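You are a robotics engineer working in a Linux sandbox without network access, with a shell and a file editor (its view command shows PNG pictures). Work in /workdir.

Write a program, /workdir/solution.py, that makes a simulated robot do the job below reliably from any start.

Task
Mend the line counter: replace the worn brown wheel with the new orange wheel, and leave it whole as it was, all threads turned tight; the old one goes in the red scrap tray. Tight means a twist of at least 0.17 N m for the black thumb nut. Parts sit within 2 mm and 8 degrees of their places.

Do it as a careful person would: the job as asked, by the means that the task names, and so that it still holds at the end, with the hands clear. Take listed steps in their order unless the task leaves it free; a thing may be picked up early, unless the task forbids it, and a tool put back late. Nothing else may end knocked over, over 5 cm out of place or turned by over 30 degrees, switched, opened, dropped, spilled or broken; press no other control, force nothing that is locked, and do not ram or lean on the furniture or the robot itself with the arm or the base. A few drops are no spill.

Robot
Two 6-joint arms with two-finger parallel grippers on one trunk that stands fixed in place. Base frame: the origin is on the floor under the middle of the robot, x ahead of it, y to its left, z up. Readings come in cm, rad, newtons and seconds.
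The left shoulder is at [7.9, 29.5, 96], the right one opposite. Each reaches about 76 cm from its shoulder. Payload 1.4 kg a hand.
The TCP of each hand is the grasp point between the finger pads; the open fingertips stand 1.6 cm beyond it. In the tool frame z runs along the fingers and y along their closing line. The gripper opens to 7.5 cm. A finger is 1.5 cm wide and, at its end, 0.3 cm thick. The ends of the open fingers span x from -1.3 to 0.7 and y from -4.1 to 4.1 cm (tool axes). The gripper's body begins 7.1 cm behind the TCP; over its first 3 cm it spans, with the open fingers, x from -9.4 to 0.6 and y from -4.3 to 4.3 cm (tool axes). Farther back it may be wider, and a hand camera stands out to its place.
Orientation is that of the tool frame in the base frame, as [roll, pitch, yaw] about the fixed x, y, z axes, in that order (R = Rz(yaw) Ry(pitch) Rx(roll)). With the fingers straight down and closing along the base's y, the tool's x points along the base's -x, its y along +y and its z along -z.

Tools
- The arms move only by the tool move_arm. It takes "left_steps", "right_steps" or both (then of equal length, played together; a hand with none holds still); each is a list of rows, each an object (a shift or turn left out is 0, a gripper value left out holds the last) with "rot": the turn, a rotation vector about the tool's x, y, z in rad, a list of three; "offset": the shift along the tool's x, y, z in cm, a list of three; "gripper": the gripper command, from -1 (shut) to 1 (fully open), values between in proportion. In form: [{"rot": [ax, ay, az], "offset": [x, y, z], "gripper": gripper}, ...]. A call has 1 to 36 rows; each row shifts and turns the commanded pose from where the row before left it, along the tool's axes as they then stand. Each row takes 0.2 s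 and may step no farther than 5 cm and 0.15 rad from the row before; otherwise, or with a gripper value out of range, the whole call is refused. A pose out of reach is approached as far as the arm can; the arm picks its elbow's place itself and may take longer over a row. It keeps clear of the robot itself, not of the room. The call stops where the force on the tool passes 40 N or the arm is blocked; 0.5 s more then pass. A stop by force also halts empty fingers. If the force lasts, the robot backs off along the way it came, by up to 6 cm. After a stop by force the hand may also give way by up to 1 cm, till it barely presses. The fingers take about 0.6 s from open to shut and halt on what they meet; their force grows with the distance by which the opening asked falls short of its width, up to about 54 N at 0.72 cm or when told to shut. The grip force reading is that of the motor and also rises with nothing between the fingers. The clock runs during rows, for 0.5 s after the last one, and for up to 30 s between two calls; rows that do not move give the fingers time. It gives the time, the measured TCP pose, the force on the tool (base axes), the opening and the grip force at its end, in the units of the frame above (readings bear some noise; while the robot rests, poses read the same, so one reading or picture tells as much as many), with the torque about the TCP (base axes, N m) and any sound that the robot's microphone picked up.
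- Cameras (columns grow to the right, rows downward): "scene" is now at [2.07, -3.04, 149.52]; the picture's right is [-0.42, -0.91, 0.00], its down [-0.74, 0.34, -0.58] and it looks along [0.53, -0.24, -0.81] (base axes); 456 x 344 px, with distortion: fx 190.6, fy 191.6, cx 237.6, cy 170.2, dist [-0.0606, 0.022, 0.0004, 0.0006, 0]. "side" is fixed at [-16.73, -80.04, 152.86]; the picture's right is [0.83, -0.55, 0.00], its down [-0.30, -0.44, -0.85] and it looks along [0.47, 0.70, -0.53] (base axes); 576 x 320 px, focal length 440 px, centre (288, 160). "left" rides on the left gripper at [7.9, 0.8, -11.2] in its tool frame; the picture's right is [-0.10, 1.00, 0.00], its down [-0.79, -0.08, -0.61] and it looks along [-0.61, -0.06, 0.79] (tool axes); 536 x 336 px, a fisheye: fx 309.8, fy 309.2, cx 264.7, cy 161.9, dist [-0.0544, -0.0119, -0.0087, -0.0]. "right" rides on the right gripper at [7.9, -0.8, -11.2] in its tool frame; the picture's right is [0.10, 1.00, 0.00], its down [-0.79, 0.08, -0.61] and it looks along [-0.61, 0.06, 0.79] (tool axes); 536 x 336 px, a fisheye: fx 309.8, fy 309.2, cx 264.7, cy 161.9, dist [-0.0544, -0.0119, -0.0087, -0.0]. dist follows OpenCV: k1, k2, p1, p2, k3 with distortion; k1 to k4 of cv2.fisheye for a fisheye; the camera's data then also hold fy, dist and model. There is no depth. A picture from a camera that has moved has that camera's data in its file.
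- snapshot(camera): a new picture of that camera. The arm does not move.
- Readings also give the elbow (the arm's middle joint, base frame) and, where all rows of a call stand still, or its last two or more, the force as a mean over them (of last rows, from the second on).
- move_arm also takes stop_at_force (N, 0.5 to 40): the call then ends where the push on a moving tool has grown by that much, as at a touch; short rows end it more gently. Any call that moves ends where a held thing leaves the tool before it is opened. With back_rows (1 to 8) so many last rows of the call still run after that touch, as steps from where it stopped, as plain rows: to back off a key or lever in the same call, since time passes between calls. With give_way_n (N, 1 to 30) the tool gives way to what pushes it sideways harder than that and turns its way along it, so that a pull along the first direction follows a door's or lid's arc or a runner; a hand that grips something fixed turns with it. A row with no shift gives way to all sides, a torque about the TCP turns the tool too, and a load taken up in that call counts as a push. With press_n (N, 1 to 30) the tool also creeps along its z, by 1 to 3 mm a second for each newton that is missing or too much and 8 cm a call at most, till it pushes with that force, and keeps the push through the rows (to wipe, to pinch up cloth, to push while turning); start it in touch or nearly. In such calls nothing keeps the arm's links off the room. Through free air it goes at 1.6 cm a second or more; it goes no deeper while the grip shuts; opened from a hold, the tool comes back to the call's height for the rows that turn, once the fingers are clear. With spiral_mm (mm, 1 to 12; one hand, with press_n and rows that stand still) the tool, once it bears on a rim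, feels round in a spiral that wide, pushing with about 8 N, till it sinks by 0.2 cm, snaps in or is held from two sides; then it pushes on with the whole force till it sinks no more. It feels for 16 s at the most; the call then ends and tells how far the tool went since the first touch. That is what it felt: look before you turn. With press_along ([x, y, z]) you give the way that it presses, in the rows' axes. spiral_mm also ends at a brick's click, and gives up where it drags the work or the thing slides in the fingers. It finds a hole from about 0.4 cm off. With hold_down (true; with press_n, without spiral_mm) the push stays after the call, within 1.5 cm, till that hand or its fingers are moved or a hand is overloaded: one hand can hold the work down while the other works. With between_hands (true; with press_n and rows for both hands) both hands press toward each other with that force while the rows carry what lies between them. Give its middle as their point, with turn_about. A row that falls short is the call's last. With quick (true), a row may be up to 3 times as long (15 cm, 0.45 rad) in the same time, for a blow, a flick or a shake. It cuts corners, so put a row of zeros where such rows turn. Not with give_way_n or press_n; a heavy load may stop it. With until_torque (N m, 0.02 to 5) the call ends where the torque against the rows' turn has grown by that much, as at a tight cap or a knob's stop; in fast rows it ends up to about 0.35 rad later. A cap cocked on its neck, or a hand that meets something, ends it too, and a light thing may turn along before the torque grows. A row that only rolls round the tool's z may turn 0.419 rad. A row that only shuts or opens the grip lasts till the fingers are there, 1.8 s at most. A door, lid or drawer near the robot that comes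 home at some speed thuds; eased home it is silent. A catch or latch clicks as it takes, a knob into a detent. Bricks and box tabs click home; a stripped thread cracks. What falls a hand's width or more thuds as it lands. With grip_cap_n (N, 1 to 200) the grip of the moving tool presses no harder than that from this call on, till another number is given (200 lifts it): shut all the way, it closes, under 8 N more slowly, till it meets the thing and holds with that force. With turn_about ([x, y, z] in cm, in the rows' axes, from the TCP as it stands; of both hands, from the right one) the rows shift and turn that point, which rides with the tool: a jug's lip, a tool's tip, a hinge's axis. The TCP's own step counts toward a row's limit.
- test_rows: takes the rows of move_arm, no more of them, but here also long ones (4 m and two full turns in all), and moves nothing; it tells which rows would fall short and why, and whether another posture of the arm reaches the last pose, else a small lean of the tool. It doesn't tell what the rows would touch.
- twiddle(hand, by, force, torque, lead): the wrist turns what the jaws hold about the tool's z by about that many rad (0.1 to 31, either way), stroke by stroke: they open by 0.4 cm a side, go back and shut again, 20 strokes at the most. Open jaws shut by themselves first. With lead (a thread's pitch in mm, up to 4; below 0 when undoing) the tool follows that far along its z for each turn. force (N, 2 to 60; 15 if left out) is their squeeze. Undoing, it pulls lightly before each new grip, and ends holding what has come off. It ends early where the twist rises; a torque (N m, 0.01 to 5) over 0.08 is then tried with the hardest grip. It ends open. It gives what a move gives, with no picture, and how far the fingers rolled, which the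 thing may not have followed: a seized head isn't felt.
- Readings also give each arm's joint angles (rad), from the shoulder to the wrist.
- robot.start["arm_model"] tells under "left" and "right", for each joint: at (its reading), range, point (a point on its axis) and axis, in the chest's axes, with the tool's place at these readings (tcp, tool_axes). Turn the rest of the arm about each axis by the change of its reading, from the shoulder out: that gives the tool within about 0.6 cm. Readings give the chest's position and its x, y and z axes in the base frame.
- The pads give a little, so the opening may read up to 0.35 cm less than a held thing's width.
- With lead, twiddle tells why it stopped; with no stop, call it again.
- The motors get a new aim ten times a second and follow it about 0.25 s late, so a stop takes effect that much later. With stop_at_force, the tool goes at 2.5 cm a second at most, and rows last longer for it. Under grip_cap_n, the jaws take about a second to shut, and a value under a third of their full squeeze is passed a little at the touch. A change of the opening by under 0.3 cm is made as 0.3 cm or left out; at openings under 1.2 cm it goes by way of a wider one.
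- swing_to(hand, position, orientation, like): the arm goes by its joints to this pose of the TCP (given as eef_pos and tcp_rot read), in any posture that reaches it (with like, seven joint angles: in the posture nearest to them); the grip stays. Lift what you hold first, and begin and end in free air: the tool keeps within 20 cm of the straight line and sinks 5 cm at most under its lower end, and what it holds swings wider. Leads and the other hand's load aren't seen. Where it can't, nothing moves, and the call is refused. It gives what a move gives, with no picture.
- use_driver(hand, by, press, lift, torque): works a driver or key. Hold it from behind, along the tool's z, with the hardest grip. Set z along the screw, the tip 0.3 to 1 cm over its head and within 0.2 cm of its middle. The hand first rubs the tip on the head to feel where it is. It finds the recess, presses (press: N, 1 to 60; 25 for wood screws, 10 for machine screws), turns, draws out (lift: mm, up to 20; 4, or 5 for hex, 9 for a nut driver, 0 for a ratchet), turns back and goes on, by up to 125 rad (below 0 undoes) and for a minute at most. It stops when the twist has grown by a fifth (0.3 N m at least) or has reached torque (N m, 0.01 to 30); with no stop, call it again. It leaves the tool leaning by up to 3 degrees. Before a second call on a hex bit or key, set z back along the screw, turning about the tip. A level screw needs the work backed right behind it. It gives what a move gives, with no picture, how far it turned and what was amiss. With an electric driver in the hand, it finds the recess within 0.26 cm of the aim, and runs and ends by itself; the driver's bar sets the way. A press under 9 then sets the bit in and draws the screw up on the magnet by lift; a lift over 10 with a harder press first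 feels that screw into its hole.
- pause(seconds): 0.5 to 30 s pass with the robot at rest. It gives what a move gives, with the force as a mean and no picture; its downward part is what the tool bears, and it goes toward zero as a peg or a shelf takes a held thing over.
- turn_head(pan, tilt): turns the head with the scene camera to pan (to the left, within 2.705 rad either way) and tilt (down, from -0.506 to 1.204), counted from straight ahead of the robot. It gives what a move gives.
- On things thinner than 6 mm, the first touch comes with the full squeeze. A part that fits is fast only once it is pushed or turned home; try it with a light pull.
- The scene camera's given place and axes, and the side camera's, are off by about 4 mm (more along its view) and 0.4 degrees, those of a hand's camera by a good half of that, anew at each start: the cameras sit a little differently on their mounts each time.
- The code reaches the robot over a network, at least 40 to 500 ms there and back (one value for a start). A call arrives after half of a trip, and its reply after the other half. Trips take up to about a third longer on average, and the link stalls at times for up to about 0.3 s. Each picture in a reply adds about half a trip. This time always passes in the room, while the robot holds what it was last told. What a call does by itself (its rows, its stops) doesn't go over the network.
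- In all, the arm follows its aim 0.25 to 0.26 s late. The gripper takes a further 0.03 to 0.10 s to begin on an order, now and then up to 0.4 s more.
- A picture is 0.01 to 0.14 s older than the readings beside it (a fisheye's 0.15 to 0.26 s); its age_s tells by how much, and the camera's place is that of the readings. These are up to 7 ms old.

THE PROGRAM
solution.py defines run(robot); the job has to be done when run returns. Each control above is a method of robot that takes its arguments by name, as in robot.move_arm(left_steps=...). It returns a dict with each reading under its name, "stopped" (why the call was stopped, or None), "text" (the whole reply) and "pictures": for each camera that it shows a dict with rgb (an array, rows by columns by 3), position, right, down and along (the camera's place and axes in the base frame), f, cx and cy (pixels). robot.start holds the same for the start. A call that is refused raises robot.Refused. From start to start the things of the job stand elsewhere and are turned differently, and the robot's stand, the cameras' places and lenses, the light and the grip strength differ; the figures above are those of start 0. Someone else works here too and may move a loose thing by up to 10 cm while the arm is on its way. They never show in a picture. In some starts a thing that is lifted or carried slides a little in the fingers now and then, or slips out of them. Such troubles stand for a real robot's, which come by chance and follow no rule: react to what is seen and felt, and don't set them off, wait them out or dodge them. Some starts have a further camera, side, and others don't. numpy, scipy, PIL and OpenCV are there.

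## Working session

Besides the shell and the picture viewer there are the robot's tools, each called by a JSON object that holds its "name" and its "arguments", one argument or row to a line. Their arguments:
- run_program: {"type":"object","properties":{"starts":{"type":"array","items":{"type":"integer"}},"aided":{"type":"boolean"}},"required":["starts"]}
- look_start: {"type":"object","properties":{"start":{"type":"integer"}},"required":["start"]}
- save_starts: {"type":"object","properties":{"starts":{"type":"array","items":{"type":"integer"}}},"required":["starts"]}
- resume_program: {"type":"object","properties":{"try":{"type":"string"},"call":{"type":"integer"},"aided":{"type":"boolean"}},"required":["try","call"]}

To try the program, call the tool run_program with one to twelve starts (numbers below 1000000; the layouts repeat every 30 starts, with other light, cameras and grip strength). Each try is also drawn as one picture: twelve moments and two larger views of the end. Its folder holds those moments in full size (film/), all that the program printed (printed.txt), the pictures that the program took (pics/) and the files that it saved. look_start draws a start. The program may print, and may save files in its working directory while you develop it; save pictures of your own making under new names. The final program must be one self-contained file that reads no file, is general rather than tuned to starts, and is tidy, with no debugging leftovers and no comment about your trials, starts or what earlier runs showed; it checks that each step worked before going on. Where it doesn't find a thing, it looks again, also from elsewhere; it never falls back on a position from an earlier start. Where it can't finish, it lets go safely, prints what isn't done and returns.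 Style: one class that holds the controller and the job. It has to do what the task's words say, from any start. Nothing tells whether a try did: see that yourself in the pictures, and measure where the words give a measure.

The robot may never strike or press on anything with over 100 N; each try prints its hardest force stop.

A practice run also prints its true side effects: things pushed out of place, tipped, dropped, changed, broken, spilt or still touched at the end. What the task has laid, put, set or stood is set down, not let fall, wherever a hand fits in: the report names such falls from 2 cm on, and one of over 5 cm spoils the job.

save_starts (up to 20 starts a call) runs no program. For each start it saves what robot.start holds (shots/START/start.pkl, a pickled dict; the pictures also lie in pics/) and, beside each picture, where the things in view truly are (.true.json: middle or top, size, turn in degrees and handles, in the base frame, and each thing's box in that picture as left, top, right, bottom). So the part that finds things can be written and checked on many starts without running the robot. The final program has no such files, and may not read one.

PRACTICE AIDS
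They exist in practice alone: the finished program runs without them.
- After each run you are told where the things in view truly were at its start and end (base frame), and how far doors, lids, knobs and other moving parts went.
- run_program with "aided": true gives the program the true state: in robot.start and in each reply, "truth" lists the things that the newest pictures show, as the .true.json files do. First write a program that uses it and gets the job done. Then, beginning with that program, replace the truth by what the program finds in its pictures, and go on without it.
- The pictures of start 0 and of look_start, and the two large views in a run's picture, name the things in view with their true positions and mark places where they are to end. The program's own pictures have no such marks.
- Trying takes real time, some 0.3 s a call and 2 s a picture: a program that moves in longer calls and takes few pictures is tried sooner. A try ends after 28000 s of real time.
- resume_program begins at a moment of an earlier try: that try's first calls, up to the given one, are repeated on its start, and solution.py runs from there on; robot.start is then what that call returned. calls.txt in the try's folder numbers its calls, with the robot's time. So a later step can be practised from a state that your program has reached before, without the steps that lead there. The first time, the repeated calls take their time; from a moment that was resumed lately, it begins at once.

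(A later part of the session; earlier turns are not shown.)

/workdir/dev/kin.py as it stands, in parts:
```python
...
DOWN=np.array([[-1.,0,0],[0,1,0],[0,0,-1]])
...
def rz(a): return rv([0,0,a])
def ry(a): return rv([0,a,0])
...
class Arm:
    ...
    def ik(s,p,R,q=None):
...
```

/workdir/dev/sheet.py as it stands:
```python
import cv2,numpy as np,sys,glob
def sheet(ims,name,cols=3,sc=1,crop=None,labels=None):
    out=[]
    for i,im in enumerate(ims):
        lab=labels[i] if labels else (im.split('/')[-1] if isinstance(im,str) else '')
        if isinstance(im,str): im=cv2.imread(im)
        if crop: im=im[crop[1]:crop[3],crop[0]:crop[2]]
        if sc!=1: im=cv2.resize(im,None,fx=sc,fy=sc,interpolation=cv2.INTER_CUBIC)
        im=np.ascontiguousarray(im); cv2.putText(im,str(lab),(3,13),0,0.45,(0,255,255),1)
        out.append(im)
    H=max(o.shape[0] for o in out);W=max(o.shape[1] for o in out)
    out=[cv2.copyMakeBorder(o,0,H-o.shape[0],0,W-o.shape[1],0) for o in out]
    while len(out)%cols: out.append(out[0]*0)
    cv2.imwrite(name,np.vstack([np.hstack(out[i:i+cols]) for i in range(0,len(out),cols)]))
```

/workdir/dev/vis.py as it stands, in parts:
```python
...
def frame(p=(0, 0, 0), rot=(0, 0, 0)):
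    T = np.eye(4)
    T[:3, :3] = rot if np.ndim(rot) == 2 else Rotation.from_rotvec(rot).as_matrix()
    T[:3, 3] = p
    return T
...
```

View /workdir/start0/pics/000_scene.png

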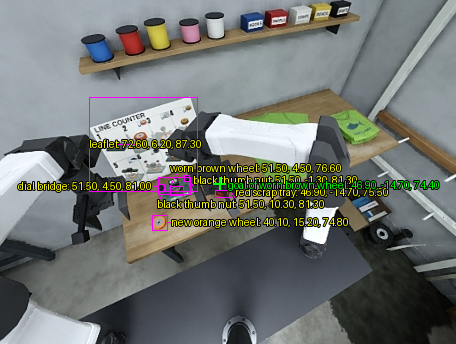

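```bash
cd /workdir; cat runs/008_start2/printed.txt | head -60; python3 -c "
import sys; sys.path.insert(0,'dev')
from sheet import *
p='runs/008_start10/pics/'
sheet([p+x+'_left.png' for x in ['004','006','009','077','104','106','108','110','186']],'/tmp/s.png',3)
"
```

```text
look good 0.95 n 558 surprise mm [0.54 0.97 1.83]
look good 0.91 n 301 surprise mm [-1.55  0.8   0.86]
STOP None ['row 4 (row 4: joint 6 at its end (1 is at the shoulder); short by 0.1 cm and 0.105 rad)']
look good 0.96 n 285 surprise mm [ 0.15  0.01 -0.15]
tip err [-4.    1.13  1.21]
STOP None ['row 3 (row 3: joint 6 at its end (1 is at the shoulder); short by 0.1 cm and 0.297 rad)']
12 turned 2.35 51.9 [-0.33  1.64  1.27] [0.13, 0.38, -0.01] [0.3, -0.1, 2.1] ([46.5, 15.3, 81.3], -90.0, 0) 15.0
back err [ 21.79 -19.37   5.83] ([46.5, 15.3, 81.3], -90.0, 0) 18.6
9 turned 0.0 27.6 [13.85 -3.05  5.7 ] [0.03, -0.06, -0.05] [-2.9, 1.8, -1.1] ([46.5, 15.3, 81.3], -90.0, 0) 21.7
look good 0.84 n 562 surprise mm [ 2.09 -3.31  0.6 ]
[([46.5, 15.3, 81.3], -90.0, 0), ([46.5, 3.7, 81.3], -90.0, 0)]
down [-3.79 11.89  0.  ] [([46.5, 15.3, 81.3], -90.0, 0), ([46.5, 3.7, 81.3], -90.0, 0)]
parked [([46.5, 15.3, 81.3], -90.0, 0), ([46.5, 3.7, 81.3], -90.0, 0)]
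look good 0.79 n 454 surprise mm [ 1.45  4.27 -1.96]
right_elbow: [4.5, -30.09, 122.2]
chest position: [-0.03, 0.01, 96.01]
chest axes: [[1.0, 0.0, 0.0], [0.0, 1.0, 0.0], [0.0, 0.0, 1.0]]
head pan, tilt: [-0.143, 0.97]
fingers rolled: 0.0
strokes: 0
stopped: the jaws are shut, and hold nothing [ 3.56 -4.61  6.87] 0.0 [([46.5, 15.3, 81.3], -90.0, 0), ([46.5, 3.7, 81.3], -90.0, 0)] 45.2
right_elbow: [4.5, -30.09, 122.2]
chest position: [-0.03, 0.01, 96.01]
chest axes: [[1.0, 0.0, 0.0], [0.0, 1.0, 0.0], [0.0, 0.0, 1.0]]
head pan, tilt: [-0.143, 0.97]
fingers rolled: 0.0
strokes: 0
stopped: the jaws are shut, and hold nothing [ 3.56 -4.61  6.87] 0.0 [([46.5, 15.3, 81.3], -90.0, 0), ([46.5, 3.7, 81.3], -90.0, 0)] 47.4
right_elbow: [4.5, -30.09, 122.2]
chest position: [-0.03, 0.01, 96.01]
chest axes: [[1.0, 0.0, 0.0], [0.0, 1.0, 0.0], [0.0, 0.0, 1.0]]
head pan, tilt: [-0.143, 0.97]
fingers rolled: 0.0
strokes: 0
stopped: the jaws are shut, and hold nothing [ 3.56 -4.61  6.87] 0.0 [([46.5, 15.3, 81.3], -90.0, 0), ([46.5, 3.7, 81.3], -90.0, 0)] 49.6
STOP None ['row 4 (row 4: joint 4 at its end (1 is at the shoulder); short by 0.3 cm and 0.105 rad)']
look good 0.78 n 499 surprise mm [ 3.48 -2.91  2.35]
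down [-16.49   2.1   -0.01] [([46.5, 15.3, 81.3], -90.0, 0), ([46.5, 3.7, 81.3], -90.0, 0)]
parked [([46.5, 15.3, 81.3], -90.0, 0), ([46.5, 3.7, 81.3], -90.0, 0)]
look good 0.82 n 516 surprise mm [-2.04  3.54 -1.38]
look good 0.81 n 537 surprise mm [-0.01 -2.89  0.37]
bridge [-1.81 -1.46  6.78]
look good 0.73 n 585 surprise mm [ 0.34  1.2  -0.09]
0.0 [-2.24 -2.68  6.64]
look good 0.69 n 506 surprise mm [-2.03 -1.19  1.23]
[-2.48 -2.64  6.91] [([46.5, 9.5, 81.0], -90.0, 0)] [-2.2, -1.9, 0.6]
[-2.67 -1.42  7.45] [([46.5, 9.5, 81.0], -90.0, 0)] [-0.5, 0.0, -1.4]
[-2.78 -1.31  7.78] [([46.5, 9.5, 81.0], -90.0, 0)] [-1.0, 1.1, -1.0]
look good 0.57 n 492 surprise mm [-2.31  0.16 -1.26]
down [-9.95 -5.19  0.43] [([46.5, 9.5, 81.0], -90.0, 0)]
parked [([46.5, 9.5, 81.0], -90.0, 0)]
look good 0.54 n 454 surprise mm [-5.42 -0.35 -0.36]
look good 0.53 n 499 surprise mm [1.99 0.92 0.68]
gear [-1.85 -1.37  6.75]
look good 0.53 n 499 surprise mm [1.65 1.18 0.67]
0.0 [-2.33 -2.74  6.62]
look good 0.61 n 495 surprise mm [-2.1  -2.74  1.34]
[-2.46 -2.99  6.79] [([46.5, 9.5, 78.9], -90.0, 0)] [-3.7, -2.2, 10.2]
[-2.45 -2.97  6.83] [([46.5, 9.5, 78.9], -90.0, 0)] [-4.8, -1.9, 4.0]
[-2.8  -1.38  7.23] [([46.5, 9.5, 78.9], -90.0, 0)] [-4.8, 3.5, -0.7]
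```

View /tmp/s.png

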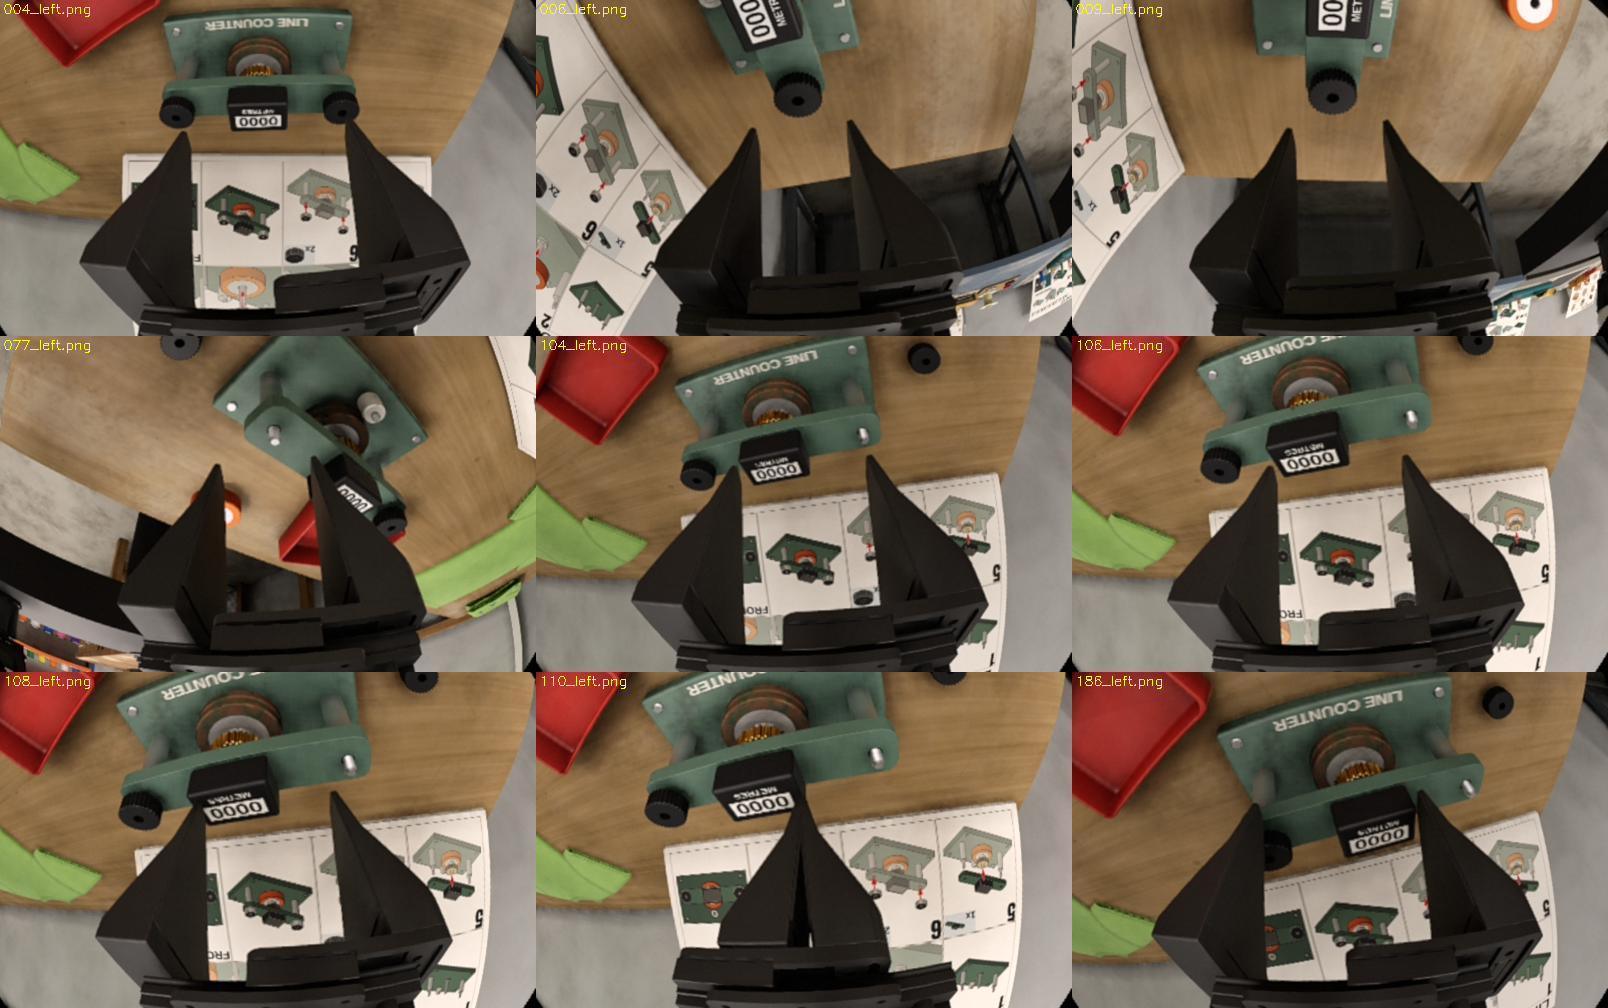

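```bash
cd /workdir; python3 -c "
import sys; sys.path.insert(0,'dev')
from sheet import *
p='runs/008_start10/pics/'
a=cv2.imread(p+'077_left.png')[0:140,150:440]; b=cv2.imread(p+'108_left.png')[0:140,100:390]; c=cv2.imread(p+'110_left.png')[130:270,120:410];d=cv2.imread(p+'004_left.png')[150:290,130:420]
sheet([a,b,c,d],'/tmp/s.png',2,3)
"
```

```text
(no output)
```

View /tmp/s.png

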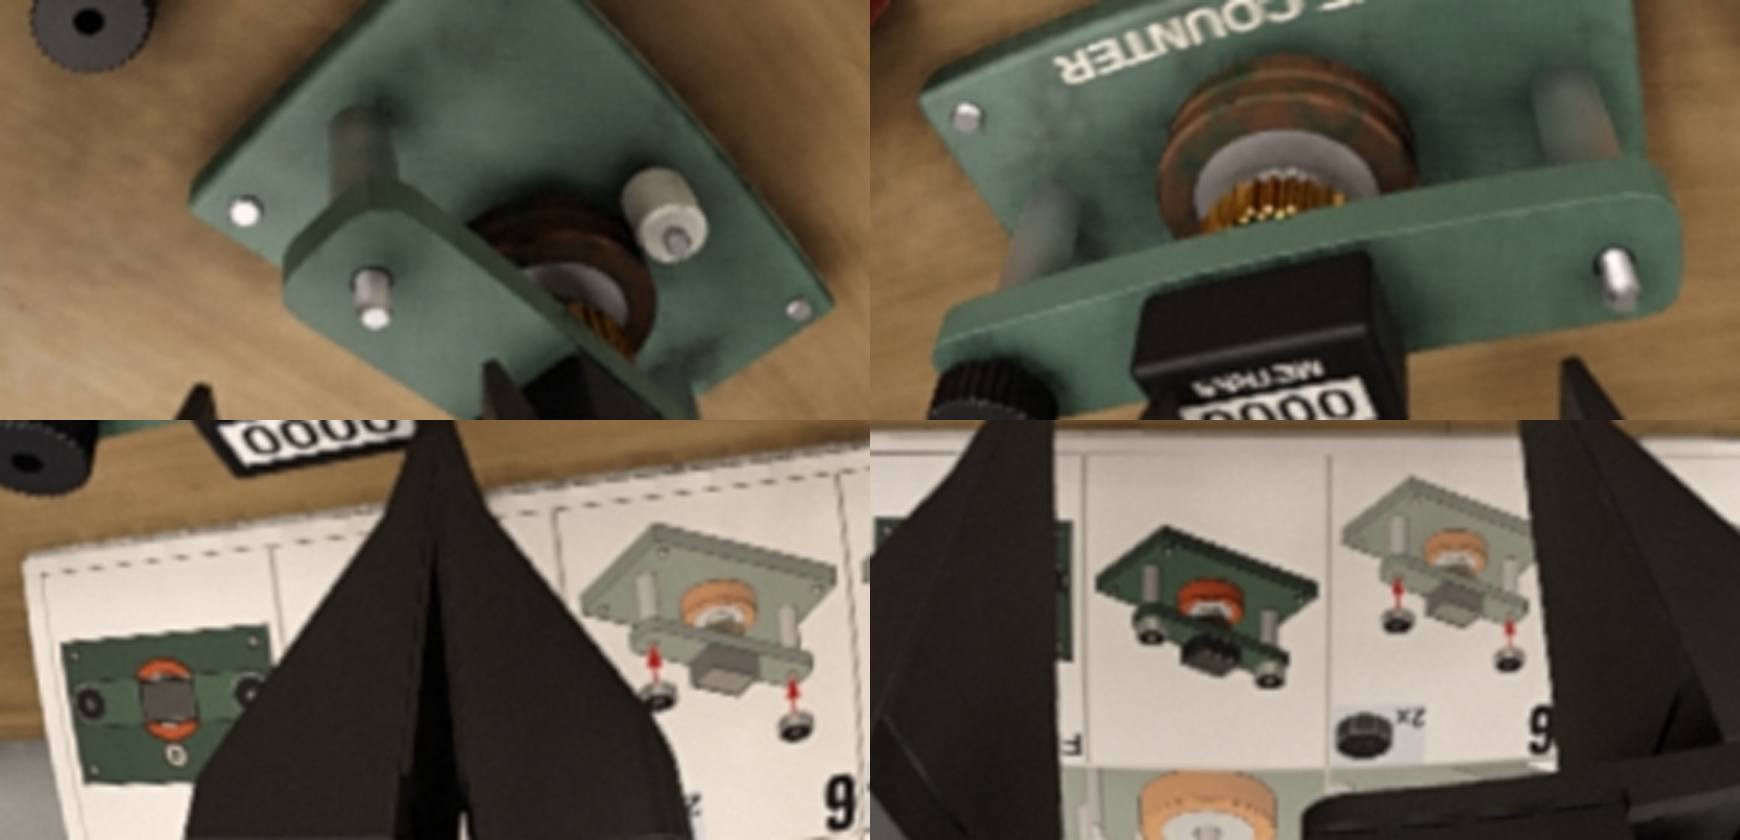

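```bash
cd /workdir; cat show_truth.py | head -30; python3 show_truth.py | head -40; python3 - <<'E'
import pickle
st=pickle.load(open('shots/0/start.pkl','rb'))
print(st['arm_model']['left']['range']); print([k for k in st]); print(st['truth'][0] if 'truth' in st else None)
E
```

```text
import json,glob,pickle
for s in range(30):
    th={}
    for f in sorted(glob.glob(f'shots/{s}/pics/*.true.json')):
        for t in json.load(open(f))['things']:
            th[(t['name'],tuple(t.get('centre',t.get('top'))))]=t
    d=pickle.load(open(f'shots/{s}/start.pkl','rb'))
    print('==',s,d['left_eef_pos'],d['right_eef_pos'],d['chest position'],d['head pan, tilt'],{c:(p['rgb'].shape[:2],round(p['f'])) for c,p in d['pictures'].items()})
    print('   ',' | '.join(f"{k[0].split()[-2] if k[0]!='leaflet' else 'leaf'} {k[1]} {t['size']} {t['yaw']}" for k,t in th.items() if k[0]!='scrap tray'))
== 0 [33.35, 21.14, 98.71] [26.05, -8.17, 98.72] [-0.01, -0.0, 95.98] [-0.428, 0.953] {'scene': ((344, 456), 191), 'right': ((336, 536), 310), 'left': ((336, 536), 310), 'side': ((320, 576), 440)}
    orange (40.1, 15.2, 74.8) [5.2, 5.2, 1.6] -14.0 | dial (51.5, 4.5, 81.0) [14.0, 3.0, 2.8] -90.0 | thumb (51.5, 10.3, 81.3) [2.5, 2.5, 1.4] -90.0 | thumb (51.5, -1.3, 81.3) [2.5, 2.5, 1.4] -90.0 | brown (51.5, 4.5, 76.6) [5.2, 5.2, 1.6] -90.0 | scrap (46.9, -14.7, 75.5) [12.0, 10.0, 3.0] -41.0 | leaf (72.6, 6.2, 87.3) [42.0, 19.3, 26.5] -87.0
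== 1 [30.38, 13.55, 98.75] [29.53, -15.35, 98.78] [0.03, 0.0, 95.99] [-0.122, 1.065] {'scene': ((344, 456), 230), 'right': ((336, 536), 310), 'left': ((336, 536), 310), 'side': ((320, 576), 440)}
    orange (41.1, 19.4, 74.8) [5.2, 5.2, 1.6] 95.0 | dial (46.5, -0.5, 81.0) [14.0, 3.0, 2.8] -90.0 | thumb (46.5, 5.3, 81.3) [2.5, 2.5, 1.4] -90.0 | thumb (46.5, -6.3, 81.3) [2.5, 2.5, 1.4] -90.0 | brown (46.5, -0.5, 76.6) [5.2, 5.2, 1.6] -90.0 | scrap (42.2, -18.7, 75.5) [12.0, 10.0, 3.0] -18.0 | leaf (70.3, -5.3, 87.3) [42.0, 19.3, 26.5] -91.0
== 2 [31.69, 23.34, 98.74] [31.16, -11.69, 98.75] [-0.03, 0.01, 96.01] [-0.143, 0.97] {'scene': ((344, 456), 190), 'right': ((336, 536), 310), 'left': ((336, 536), 310), 'side': ((320, 576), 440)}
    orange (55.8, 5.1, 74.8) [5.2, 5.2, 1.6] 122.0 | counter (46.5, 9.5, 78.9) [3.0, 3.0, 1.0] -90.0 | dial (46.5, 9.5, 81.0) [14.0, 3.0, 2.8] -90.0 | thumb (46.5, 15.3, 81.3) [2.5, 2.5, 1.4] -90.0 | thumb (46.5, 3.7, 81.3) [2.5, 2.5, 1.4] -90.0 | brown (46.5, 9.5, 76.6) [5.2, 5.2, 1.6] -90.0 | scrap (47.1, -10.5, 75.5) [12.0, 10.0, 3.0] 65.0
== 3 [29.59, 15.3, 98.76] [31.1, -11.65, 98.82] [0.01, 0.0, 96.01] [-0.063, 1.061] {'scene': ((344, 456), 212), 'right': ((336, 536), 310), 'left': ((336, 536), 310), 'side': ((320, 576), 440)}
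    orange (37.8, 15.2, 74.8) [5.2, 5.2, 1.6] -96.0 | dial (46.5, 4.5, 81.0) [14.0, 3.0, 2.8] -90.0 | thumb (46.5, 10.3, 81.3) [2.5, 2.5, 1.4] -90.0 | thumb (46.5, -1.3, 81.3) [2.5, 2.5, 1.4] -90.0 | brown (46.5, 4.5, 76.6) [5.2, 5.2, 1.6] -90.0 | scrap (39.4, -10.8, 75.5) [12.0, 10.0, 3.0] -98.0 | leaf (65.6, 3.0, 87.3) [42.0, 19.3, 26.5] -75.0
== 4 [29.97, 14.62, 98.75] [30.09, -14.06, 98.66] [0.01, 0.02, 95.99] [-0.134, 1.066] {'scene': ((344, 456), 257), 'right': ((336, 536), 310), 'left': ((336, 536), 310), 'side': ((320, 576), 440)}
    orange (36.8, 15.1, 74.8) [5.2, 5.2, 1.6] -99.0 | dial (46.5, -0.5, 81.0) [14.0, 3.0, 2.8] -90.0 | thumb (46.5, 5.3, 81.3) [2.5, 2.5, 1.4] -90.0 | thumb (46.5, -6.3, 81.3) [2.5, 2.5, 1.4] -90.0 | brown (46.5, -0.5, 76.6) [5.2, 5.2, 1.6] -90.0 | scrap (45.4, -20.9, 75.5) [12.0, 10.0, 3.0] -95.0 | leaf (64.7, 0.2, 87.3) [42.0, 19.3, 26.5] -82.0
== 5 [26.42, 6.65, 98.84] [28.98, -16.42, 98.79] [-0.0, -0.0, 95.99] [-0.232, 0.965] {'scene': ((344, 456), 192), 'right': ((336, 536), 310), 'left': ((336, 536), 310), 'side': ((320, 576), 366)}
    orange (51.4, 5.2, 74.8) [5.2, 5.2, 1.6] -15.0 | counter (51.5, -10.5, 78.9) [3.0, 3.0, 1.0] -90.0 | dial (51.5, -10.5, 81.0) [14.0, 3.0, 2.8] -90.0 | thumb (51.5, -4.7, 81.3) [2.5, 2.5, 1.4] -90.0 | thumb (51.5, -16.3, 81.3) [2.5, 2.5, 1.4] -90.0 | brown (51.5, -10.5, 76.6) [5.2, 5.2, 1.6] -90.0 | scrap (48.3, -29.0, 75.5) [12.0, 10.0, 3.0] -136.0
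== 6 [29.32, 15.72, 98.71] [26.19, -8.0, 98.73] [-0.0, -0.02, 96.01] [0.061, 1.033] {'scene': ((344, 456), 196), 'right': ((336, 536), 310), 'left': ((336, 536), 310), 'side': ((320, 576), 440)}
    orange (33.1, 10.8, 74.8) [5.2, 5.2, 1.6] 26.0 | counter (47.4, 4.2, 78.9) [3.0, 3.0, 1.0] -45.0 | dial (47.4, 4.2, 81.0) [14.0, 3.0, 2.8] -45.0 | thumb (43.3, 8.3, 81.3) [2.5, 2.5, 1.4] -45.0 | thumb (51.5, 0.1, 81.3) [2.5, 2.5, 1.4] -45.0 | brown (47.4, 4.2, 76.6) [5.2, 5.2, 1.6] -45.0 | leaf (62.4, 18.5, 87.3) [42.0, 19.3, 26.5] -44.0 | scrap (62.6, -9.0, 75.5) [12.0, 10.0, 3.0] -142.0
== 7 [30.46, 13.67, 98.79] [31.39, -11.56, 98.76] [0.0, -0.01, 96.0] [0.07, 1.073] {'scene': ((344, 456), 204), 'right': ((336, 536), 310), 'left': ((336, 536), 310), 'side': ((320, 576), 437)}
    orange (53.9, 11.6, 74.8) [5.2, 5.2, 1.6] -29.0 | dial (46.5, -0.5, 81.0) [14.0, 3.0, 2.8] -90.0 | thumb (46.5, 5.3, 81.3) [2.5, 2.5, 1.4] -90.0 | thumb (46.5, -6.3, 81.3) [2.5, 2.5, 1.4] -90.0 | brown (46.5, -0.5, 76.6) [5.2, 5.2, 1.6] -90.0 | scrap (39.5, -14.1, 75.5) [12.0, 10.0, 3.0] -56.0 | leaf (71.4, -6.6, 87.3) [42.0, 19.3, 26.5] -90.0
== 8 [30.9, 12.59, 98.79] [30.77, -13.89, 98.97] [0.01, -0.01, 96.0] [-0.084, 1.004] {'scene': ((344, 456), 249), 'right': ((336, 536), 310), 'left': ((336, 536), 310), 'side': ((320, 576), 413)}
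    orange (49.1, 17.4, 74.8) [5.2, 5.2, 1.6] 150.0 | counter (46.5, -0.5, 78.9) [3.0, 3.0, 1.0] -90.0 | dial (46.5, -0.5, 81.0) [14.0, 3.0, 2.8] -90.0 | thumb (46.5, 5.3, 81.3) [2.5, 2.5, 1.4] -90.0 | thumb (46.5, -6.3, 81.3) [2.5, 2.5, 1.4] -90.0 | brown (46.5, -0.5, 76.6) [5.2, 5.2, 1.6] -90.0 | scrap (47.1, -19.3, 75.5) [12.0, 10.0, 3.0] 2.0 | leaf (67.7, -1.5, 87.3) [42.0, 19.3, 26.5] -88.0
== 9 [26.46, 6.61, 98.82] [32.26, -22.65, 101.57] [-0.01, 0.02, 95.99] [-0.187, 1.031] {'scene': ((344, 456), 230), 'right': ((336, 536), 310), 'left': ((336, 536), 310), 'side': ((320, 576), 388)}
    orange (44.9, 4.4, 74.8) [5.2, 5.2, 1.6] 79.0 | dial (46.5, -10.5, 81.0) [14.0, 3.0, 2.8] -90.0 | thumb (46.5, -4.7, 81.3) [2.5, 2.5, 1.4] -90.0 | thumb (46.5, -16.3, 81.3) [2.5, 2.5, 1.4] -90.0 | brown (46.5, -10.5, 76.6) [5.2, 5.2, 1.6] -90.0 | scrap (41.0, -31.0, 75.5) [12.0, 10.0, 3.0] -72.0 | leaf (67.9, -17.3, 87.3) [42.0, 19.3, 26.5] -97.0
== 10 [32.11, 22.77, 98.71] [27.15, -3.47, 98.77] [-0.01, -0.0, 96.01] [0.487, 0.941] {'scene': ((344, 456), 199), 'right': ((336, 536), 310), 'left': ((336, 536), 310), 'side': ((320, 576), 440)}
    orange (32.0, 9.4, 74.8) [5.2, 5.2, 1.6] -103.0 | counter (46.5, 9.5, 78.9) [3.0, 3.0, 1.0] -90.0 | dial (46.5, 9.5, 81.0) [14.0, 3.0, 2.8] -90.0 | thumb (46.5, 15.3, 81.3) [2.5, 2.5, 1.4] -90.0 | thumb (46.5, 3.7, 81.3) [2.5, 2.5, 1.4] -90.0 | brown (46.5, 9.5, 76.6) [5.2, 5.2, 1.6] -90.0 | scrap (37.3, -4.2, 75.5) [12.0, 10.0, 3.0] -68.0 | leaf (71.8, 11.3, 87.3) [42.0, 19.3, 26.5] -93.0
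== 11 [28.71, 16.92, 98.67] [26.15, -8.12, 98.75] [0.0, 0.01, 96.0] [0.094, 1.054] {'scene': ((344, 456), 219), 'right': ((336, 536), 310), 'left': ((336, 536), 310), 'side': ((320, 576), 437)}
    orange (48.5, 24.0, 74.8) [5.2, 5.2, 1.6] -101.0 | counter (46.5, 4.5, 78.9) [3.0, 3.0, 1.0] -90.0 | dial (46.5, 4.5, 81.0) [14.0, 3.0, 2.8] -90.0 | thumb (46.5, 10.3, 81.3) [2.5, 2.5, 1.4] -90.0 | thumb (46.5, -1.3, 81.3) [2.5, 2.5, 1.4] -90.0 | brown (46.5, 4.5, 76.6) [5.2, 5.2, 1.6] -90.0 | scrap (42.2, -13.7, 75.5) [12.0, 10.0, 3.0] -105.0 | leaf (65.5, -3.2, 87.3) [42.0, 19.3, 26.5] -88.0
== 12 [26.2, 8.07, 98.74] [27.69, -18.55, 103.17] [-0.0, -0.02, 95.99] [-0.234, 1.054] {'scene': ((344, 456), 210), 'right': ((336, 536), 310), 'left': ((336, 536), 310), 'side': ((320, 576), 404)}
    orange (36.7, -6.8, 74.8) [5.2, 5.2, 1.6] -64.0 | dial (46.5, -5.5, 81.0) [14.0, 3.0, 2.8] -90.0 | thumb (46.5, 0.3, 81.3) [2.5, 2.5, 1.4] -90.0 | thumb (46.5, -11.3, 81.3) [2.5, 2.5, 1.4] -90.0 | brown (46.5, -5.5, 76.6) [5.2, 5.2, 1.6] -90.0 | scrap (38.5, -25.3, 75.5) [12.0, 10.0, 3.0] -106.0
== 13 [28.8, 17.01, 98.72] [26.98, -3.66, 98.82] [-0.01, 0.01, 96.01] [0.044, 1.004] {'scene': ((344, 456), 184), 'right': ((336, 536), 310), 'left': ((336, 536), 310), 'side': ((320, 576), 382)}
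    orange (44.1, 25.3, 74.8) [5.2, 5.2, 1.6] -27.0 | counter (51.5, 9.5, 78.9) [3.0, 3.0, 1.0] -90.0 | dial (51.5, 9.5, 81.0) [14.0, 3.0, 2.8] -90.0 | thumb (51.5, 15.3, 81.3) [2.5, 2.5, 1.4] -90.0 | thumb (51.5, 3.7, 81.3) [2.5, 2.5, 1.4] -90.0 | brown (51.5, 9.5, 76.6) [5.2, 5.2, 1.6] -90.0 | scrap (47.8, -8.3, 75.5) [12.0, 10.0, 3.0] 108.0
== 14 [33.5, 20.89, 98.75] [26.17, -8.02, 98.75] [0.01, -0.0, 96.0] [0.159, 1.018] {'scene': ((344, 456), 237), 'right': ((336, 536), 310), 'left': ((336, 536), 310), 'side': ((320, 576), 416)}
    orange (41.8, 19.6, 74.8) [5.2, 5.2, 1.6] 150.0 | counter (51.5, 4.5, 78.9) [3.0, 3.0, 1.0] -90.0 | dial (51.5, 4.5, 81.0) [14.0, 3.0, 2.8] -90.0 | thumb (51.5, 10.3, 81.3) [2.5, 2.5, 1.4] -90.0 | thumb (51.5, -1.3, 81.3) [2.5, 2.5, 1.4] -90.0 | brown (51.5, 4.5, 76.6) [5.2, 5.2, 1.6] -90.0 | scrap (49.6, -13.2, 75.5) [12.0, 10.0, 3.0] 178.0
== 15 [26.15, 7.58, 98.8] [33.24, -21.15, 98.73] [0.01, -0.01, 96.01] [-0.169, 1.061] {'scene': ((344, 456), 234), 'right': ((336, 536), 310), 'left': ((336, 536), 310), 'side': ((320, 576), 440)}
    orange (54.5, -1.1, 74.8) [5.2, 5.2, 1.6] -47.0 | counter (46.5, -10.5, 78.9) [3.0, 3.0, 1.0] -90.0 | dial (46.5, -10.5, 81.0) [14.0, 3.0, 2.8] -90.0 | thumb (46.5, -4.7, 81.3) [2.5, 2.5, 1.4] -90.0 | thumb (46.5, -16.3, 81.3) [2.5, 2.5, 1.4] -90.0 | brown (46.5, -10.5, 76.6) [5.2, 5.2, 1.6] -90.0 | scrap (35.2, -12.9, 75.5) [12.0, 10.0, 3.0] 96.0 | leaf (72.0, -12.7, 87.3) [42.0, 19.3, 26.5] -93.0
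== 16 [25.68, 9.64, 101.73] [26.3, -7.56, 98.8] [-0.02, -0.02, 96.01] [-0.052, 1.021] {'scene': ((344, 456), 240), 'right': ((336, 536), 310), 'left': ((336, 536), 310), 'side': ((320, 576), 440)}
    orange (39.9, 1.1, 74.8) [5.2, 5.2, 1.6] -147.0 | counter (51.5, 4.5, 78.9) [3.0, 3.0, 1.0] -90.0 | dial (51.5, 4.5, 81.0) [14.0, 3.0, 2.8] -90.0 | thumb (51.5, 10.3, 81.3) [2.5, 2.5, 1.4] -90.0 | thumb (51.5, -1.3, 81.3) [2.5, 2.5, 1.4] -90.0 | brown (51.5, 4.5, 76.6) [5.2, 5.2, 1.6] -90.0 | scrap (45.3, -12.7, 75.5) [12.0, 10.0, 3.0] -104.0
== 17 [26.13, 8.39, 98.76] [30.0, -14.52, 101.64] [0.0, 0.01, 95.98] [-0.436, 0.963] {'scene': ((344, 456), 222), 'right': ((336, 536), 310), 'left': ((336, 536), 310), 'side': ((320, 576), 440)}
    orange (55.2, 3.7, 74.8) [5.2, 5.2, 1.6] 106.0 | counter (46.5, -0.5, 78.9) [3.0, 3.0, 1.0] -90.0 | dial (46.5, -0.5, 81.0) [14.0, 3.0, 2.8] -90.0 | thumb (46.5, 5.3, 81.3) [2.5, 2.5, 1.4] -90.0 | thumb (46.5, -6.3, 81.3) [2.5, 2.5, 1.4] -90.0 | brown (46.5, -0.5, 76.6) [5.2, 5.2, 1.6] -90.0 | scrap (38.8, -17.1, 75.5) [12.0, 10.0, 3.0] -98.0
== 18 [29.83, 14.75, 101.04] [25.82, -8.62, 98.76] [0.0, 0.01, 96.01] [-0.239, 1.084] {'scene': ((344, 456), 220), 'right': ((336, 536), 310), 'left': ((336, 536), 310), 'side': ((320, 576), 440)}
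    orange (39.2, 9.4, 74.8) [5.2, 5.2, 1.6] -21.0 | counter (46.5, -0.5, 78.9) [3.0, 3.0, 1.0] -90.0 | dial (46.5, -0.5, 81.0) [14.0, 3.0, 2.8] -90.0 | thumb (46.5, 5.3, 81.3) [2.5, 2.5, 1.4] -90.0 | thumb (46.5, -6.3, 81.3) [2.5, 2.5, 1.4] -90.0 | brown (46.5, -0.5, 76.6) [5.2, 5.2, 1.6] -90.0 | scrap (37.8, -13.8, 75.5) [12.0, 10.0, 3.0] -62.0
== 19 [33.08, 21.21, 98.75] [30.17, -13.27, 98.78] [-0.0, 0.01, 96.01] [-0.089, 1.058] {'scene': ((344, 456), 215), 'right': ((336, 536), 310), 'left': ((336, 536), 310), 'side': ((320, 576), 379)}
    orange (39.9, 20.4, 74.8) [5.2, 5.2, 1.6] 42.0 | dial (51.5, 4.5, 81.0) [14.0, 3.0, 2.8] -90.0 | thumb (51.5, 10.3, 81.3) [2.5, 2.5, 1.4] -90.0 | thumb (51.5, -1.3, 81.3) [2.5, 2.5, 1.4] -90.0 | brown (51.5, 4.5, 76.6) [5.2, 5.2, 1.6] -90.0 | scrap (49.4, -16.9, 75.5) [12.0, 10.0, 3.0] -96.0
[[-2.58309, 3.01942], [-1.53589, 2.05949], [0.0, 0.0], [0.03491, 3.05433], [-1.53589, 1.53589], [0.03491, 3.10669], [-2.05949, 2.05949]]
['stopped', 'text', 'time', 'left_eef_pos', 'left_tcp_rot', 'left_contact_force', 'left_moment', 'left_finger_gap', 'left_gripper_force', 'left_joint angles', 'left_elbow', 'right_eef_pos', 'right_tcp_rot', 'right_contact_force', 'right_moment', 'right_finger_gap', 'right_gripper_force', 'right_joint angles', 'right_elbow', 'chest position', 'chest axes', 'head pan, tilt', 'pictures', 'arm_model']
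None
```

```bash
cd /workdir; python3 -c "
import sys; sys.path.insert(0,'dev')
from sheet import *
import glob
sheet([glob.glob(f'shots/{i}/pics/*scene.png')[0] for i in range(0,16)],'/tmp/s.png',4,labels=list(range(16)))
"
```

```text
(no output)
```

View /tmp/s.png

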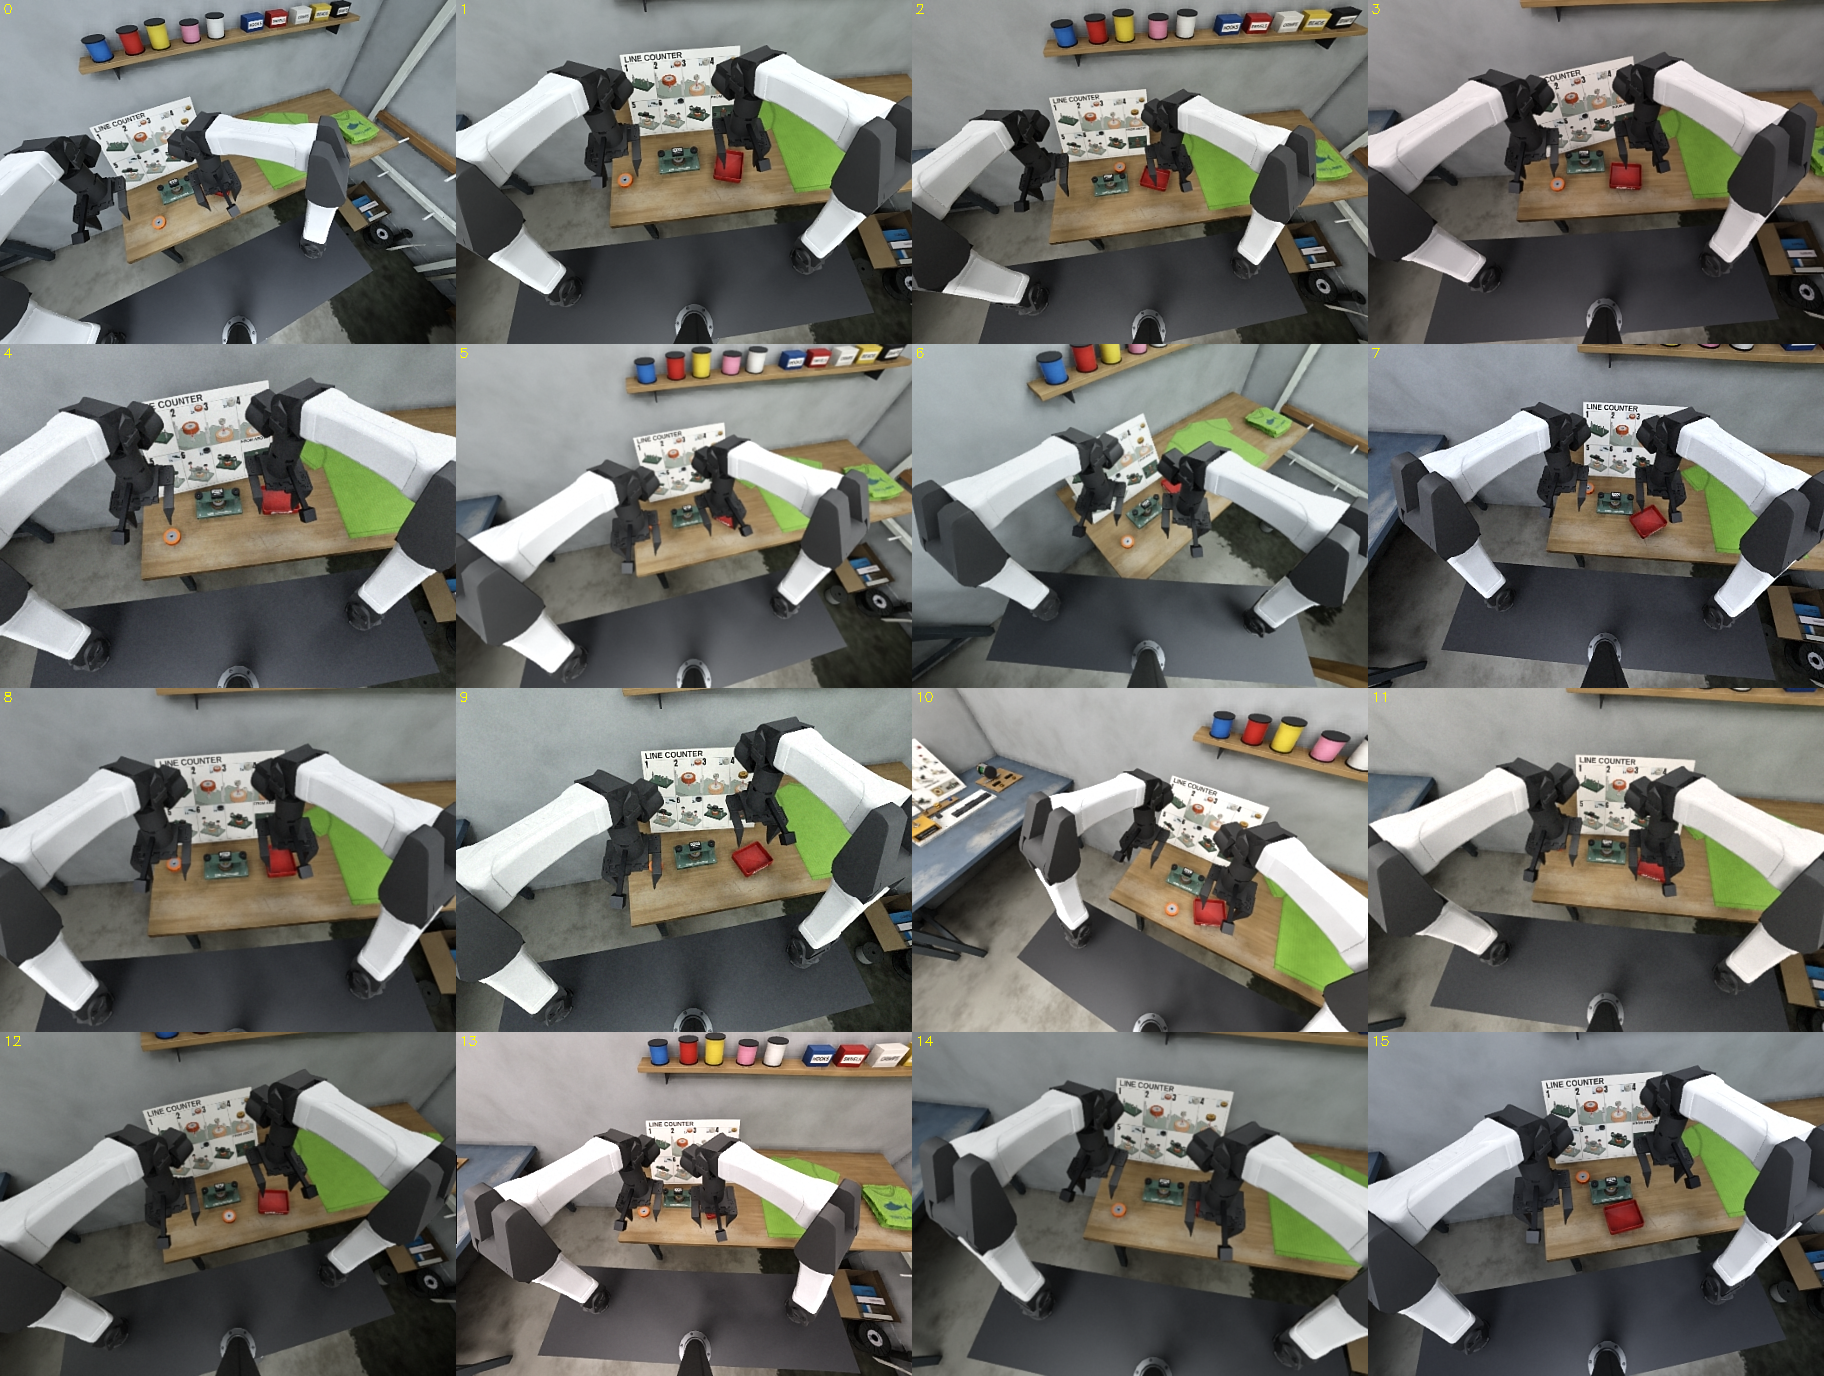

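```bash
cd /workdir/dev; cat > /tmp/reach.py <<'E'
import sys; sys.path.insert(0,'/workdir/dev')
from kin import *
from vis import frame
def ori(yaw,tilt): return rz(np.radians(yaw))@ry(-np.radians(tilt))@DOWN
st=pickle.load(open('/workdir/shots/0/start.pkl','rb'))
A={h:Arm(st,h) for h in('left','right')}
for x in (46.5,51.5):
  for y in (-16.3,-10.5,-4.7,0,5,10,15.3):
    s=f'{x} {y:6}: '
    for h in A:
      if (h=='left' and y<-11) or (h=='right' and y>11): s+=' '*62+'|'; continue
      for tl in (0,10,15,20,25):
        ok=[]
        for yaw in range(-180,181,10):
            m=9
            for z in (81,83):
                T=frame([x,y,z],ori(yaw,tl))@frame([-.25,0,-1.6])
                q0=A[h].ik(T[:3,3],ori(0,tl))[0]
                m=min(m,A[h].ik(T[:3,3],T[:3,:3],q0)[1])
            if m>0.12: ok.append(yaw)
        s+=f' {tl}:'+(f'[{min(ok)},{max(ok)}]' if ok else '--').ljust(10)
      s+='|'
    print(s)
E
python3 /tmp/reach.py
```

```text
46.5  -16.3:                                                               | 0:[-90,130]  10:[-90,130]  15:[-90,120]  20:[-80,120]  25:[-80,120] |
46.5  -10.5:  0:--         10:--         15:--         20:--         25:--        | 0:[-90,140]  10:[-80,130]  15:[-80,130]  20:[-80,130]  25:[-70,130] |
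46.5   -4.7:  0:--         10:--         15:[-90,0]    20:[-110,20]  25:[-110,30] | 0:[-80,90]   10:[-80,140]  15:[-70,140]  20:[-70,130]  25:[-70,130] |
46.5      0:  0:--         10:[-140,70]  15:[-130,60]  20:[-120,50]  25:[-120,50] | 0:--         10:[-70,140]  15:[-60,130]  20:[-50,120]  25:[-50,120] |
46.5      5:  0:[-140,80]  10:[-140,80]  15:[-140,70]  20:[-130,70]  25:[-130,70] | 0:--         10:--         15:[0,80]     20:[-20,100]  25:[-30,110] |
46.5     10:  0:[-140,90]  10:[-130,80]  15:[-130,80]  20:[-130,80]  25:[-130,70] | 0:--         10:--         15:--         20:--         25:--        |
46.5   15.3:  0:[-130,90]  10:[-130,90]  15:[-130,90]  20:[-120,80]  25:[-120,80] |                                                              |
51.5  -16.3:                                                               | 0:[-90,130]  10:[-90,120]  15:[-90,120]  20:[-90,120]  25:[-80,120] |
51.5  -10.5:  0:--         10:--         15:--         20:--         25:--        | 0:[100,100]  10:[-80,130]  15:[-80,130]  20:[-70,120]  25:[-70,110] |
51.5   -4.7:  0:--         10:--         15:--         20:--         25:[-70,0]   | 0:[-80,-80]  10:--         15:[-40,100]  20:[-50,110]  25:[-50,110] |
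51.5      0:  0:--         10:--         15:--         20:[-80,20]   25:[-90,30]  | 0:--         10:--         15:--         20:[-20,80]   25:[-30,90]  |
51.5      5:  0:--         10:--         15:[-100,50]  20:[-110,50]  25:[-110,50] | 0:--         10:--         15:--         20:--         25:[30,50]   |
51.5     10:  0:[-130,-100] 10:[-130,80]  15:[-120,80]  20:[-120,70]  25:[-110,70] | 0:--         10:--         15:--         20:--         25:--        |
51.5   15.3:  0:[30,90]    10:[-130,90]  15:[-120,90]  20:[-120,80]  25:[-120,80] |                                                              |
```

```bash
cd /workdir; head -20 runs/008_start2/calls.txt | cut -c1-200; python3 - <<'E'
import pickle
st,log=pickle.load(open('runs/008_start2/log.pkl','rb'))
for t in st['truth']: print(t)
for n,k,r in log[:3]: print(n,list(r))
E
```

```text
1 2.1 s move_arm
2 4.5 s move_arm
3 4.7 s snapshot
4 8.6 s move_arm
5 8.7 s snapshot
6 10.4 s move_arm
7 10.6 s snapshot
8 13.4 s move_arm
9 15.0 s move_arm
10 18.6 s move_arm
11 21.7 s move_arm
12 22.5 s move_arm
13 25.7 s move_arm
14 25.9 s snapshot
15 27.6 s move_arm
16 30.9 s move_arm
17 31.8 s move_arm
18 33.2 s move_arm
19 34.1 s move_arm
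20 34.2 s snapshot
{'name': 'new orange wheel', 'centre': [55.8, 5.1, 74.8], 'size': [5.2, 5.2, 1.6], 'yaw': 122.0, 'tilt': 0, 'foot_top_z': [74.0, 75.6]}
{'name': 'brass counter gear', 'centre': [46.5, 9.5, 78.9], 'size': [3.0, 3.0, 1.0], 'yaw': -90.0, 'tilt': 0, 'foot_top_z': [78.4, 79.4]}
{'name': 'dial bridge', 'centre': [46.5, 9.5, 81.0], 'size': [14.0, 3.0, 2.8], 'yaw': -90.0, 'tilt': 0, 'foot_top_z': [79.6, 82.4]}
{'name': 'black thumb nut', 'centre': [46.5, 15.3, 81.3], 'size': [2.5, 2.5, 1.4], 'yaw': -90.0, 'tilt': 0, 'foot_top_z': [80.6, 82.0]}
{'name': 'black thumb nut', 'centre': [46.5, 3.7, 81.3], 'size': [2.5, 2.5, 1.4], 'yaw': -90.0, 'tilt': 0, 'foot_top_z': [80.6, 82.0]}
{'name': 'worn brown wheel', 'centre': [46.5, 9.5, 76.6], 'size': [5.2, 5.2, 1.6], 'yaw': -90.0, 'tilt': 0, 'foot_top_z': [75.8, 77.4]}
{'name': 'scrap tray', 'top': [47.1, -10.5, 74.4], 'size': [11.4, 9.4], 'yaw': 65.0}
{'name': 'red scrap tray', 'centre': [47.1, -10.5, 75.5], 'size': [12.0, 10.0, 3.0], 'yaw': 65.0, 'tilt': 0, 'foot_top_z': [74.0, 77.0]}
move_arm ['stopped', 'text', 'time', 'left_eef_pos', 'left_tcp_rot', 'left_contact_force', 'left_moment', 'left_finger_gap', 'left_gripper_force', 'left_joint angles', 'left_elbow', 'right_eef_pos', 'right_tcp_rot', 'right_contact_force', 'right_moment', 'right_finger_gap', 'right_gripper_force', 'right_joint angles', 'right_elbow', "right joints allow a turn about the tool's z of", 'chest position', 'chest axes', 'head pan, tilt', 'truth', 'pictures']
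move_arm ['stopped', 'text', 'time', 'left_eef_pos', 'left_tcp_rot', 'left_contact_force', 'left_moment', 'left_finger_gap', 'left_gripper_force', 'left_joint angles', 'left_elbow', 'right_eef_pos', 'right_tcp_rot', 'right_contact_force', 'right_moment', 'right_finger_gap', 'right_gripper_force', 'right_joint angles', 'right_elbow', "left joints allow a turn about the tool's z of", 'chest position', 'chest axes', 'head pan, tilt', 'truth', 'pictures']
snapshot ['stopped', 'text', 'taken', 'truth', 'pictures']
```

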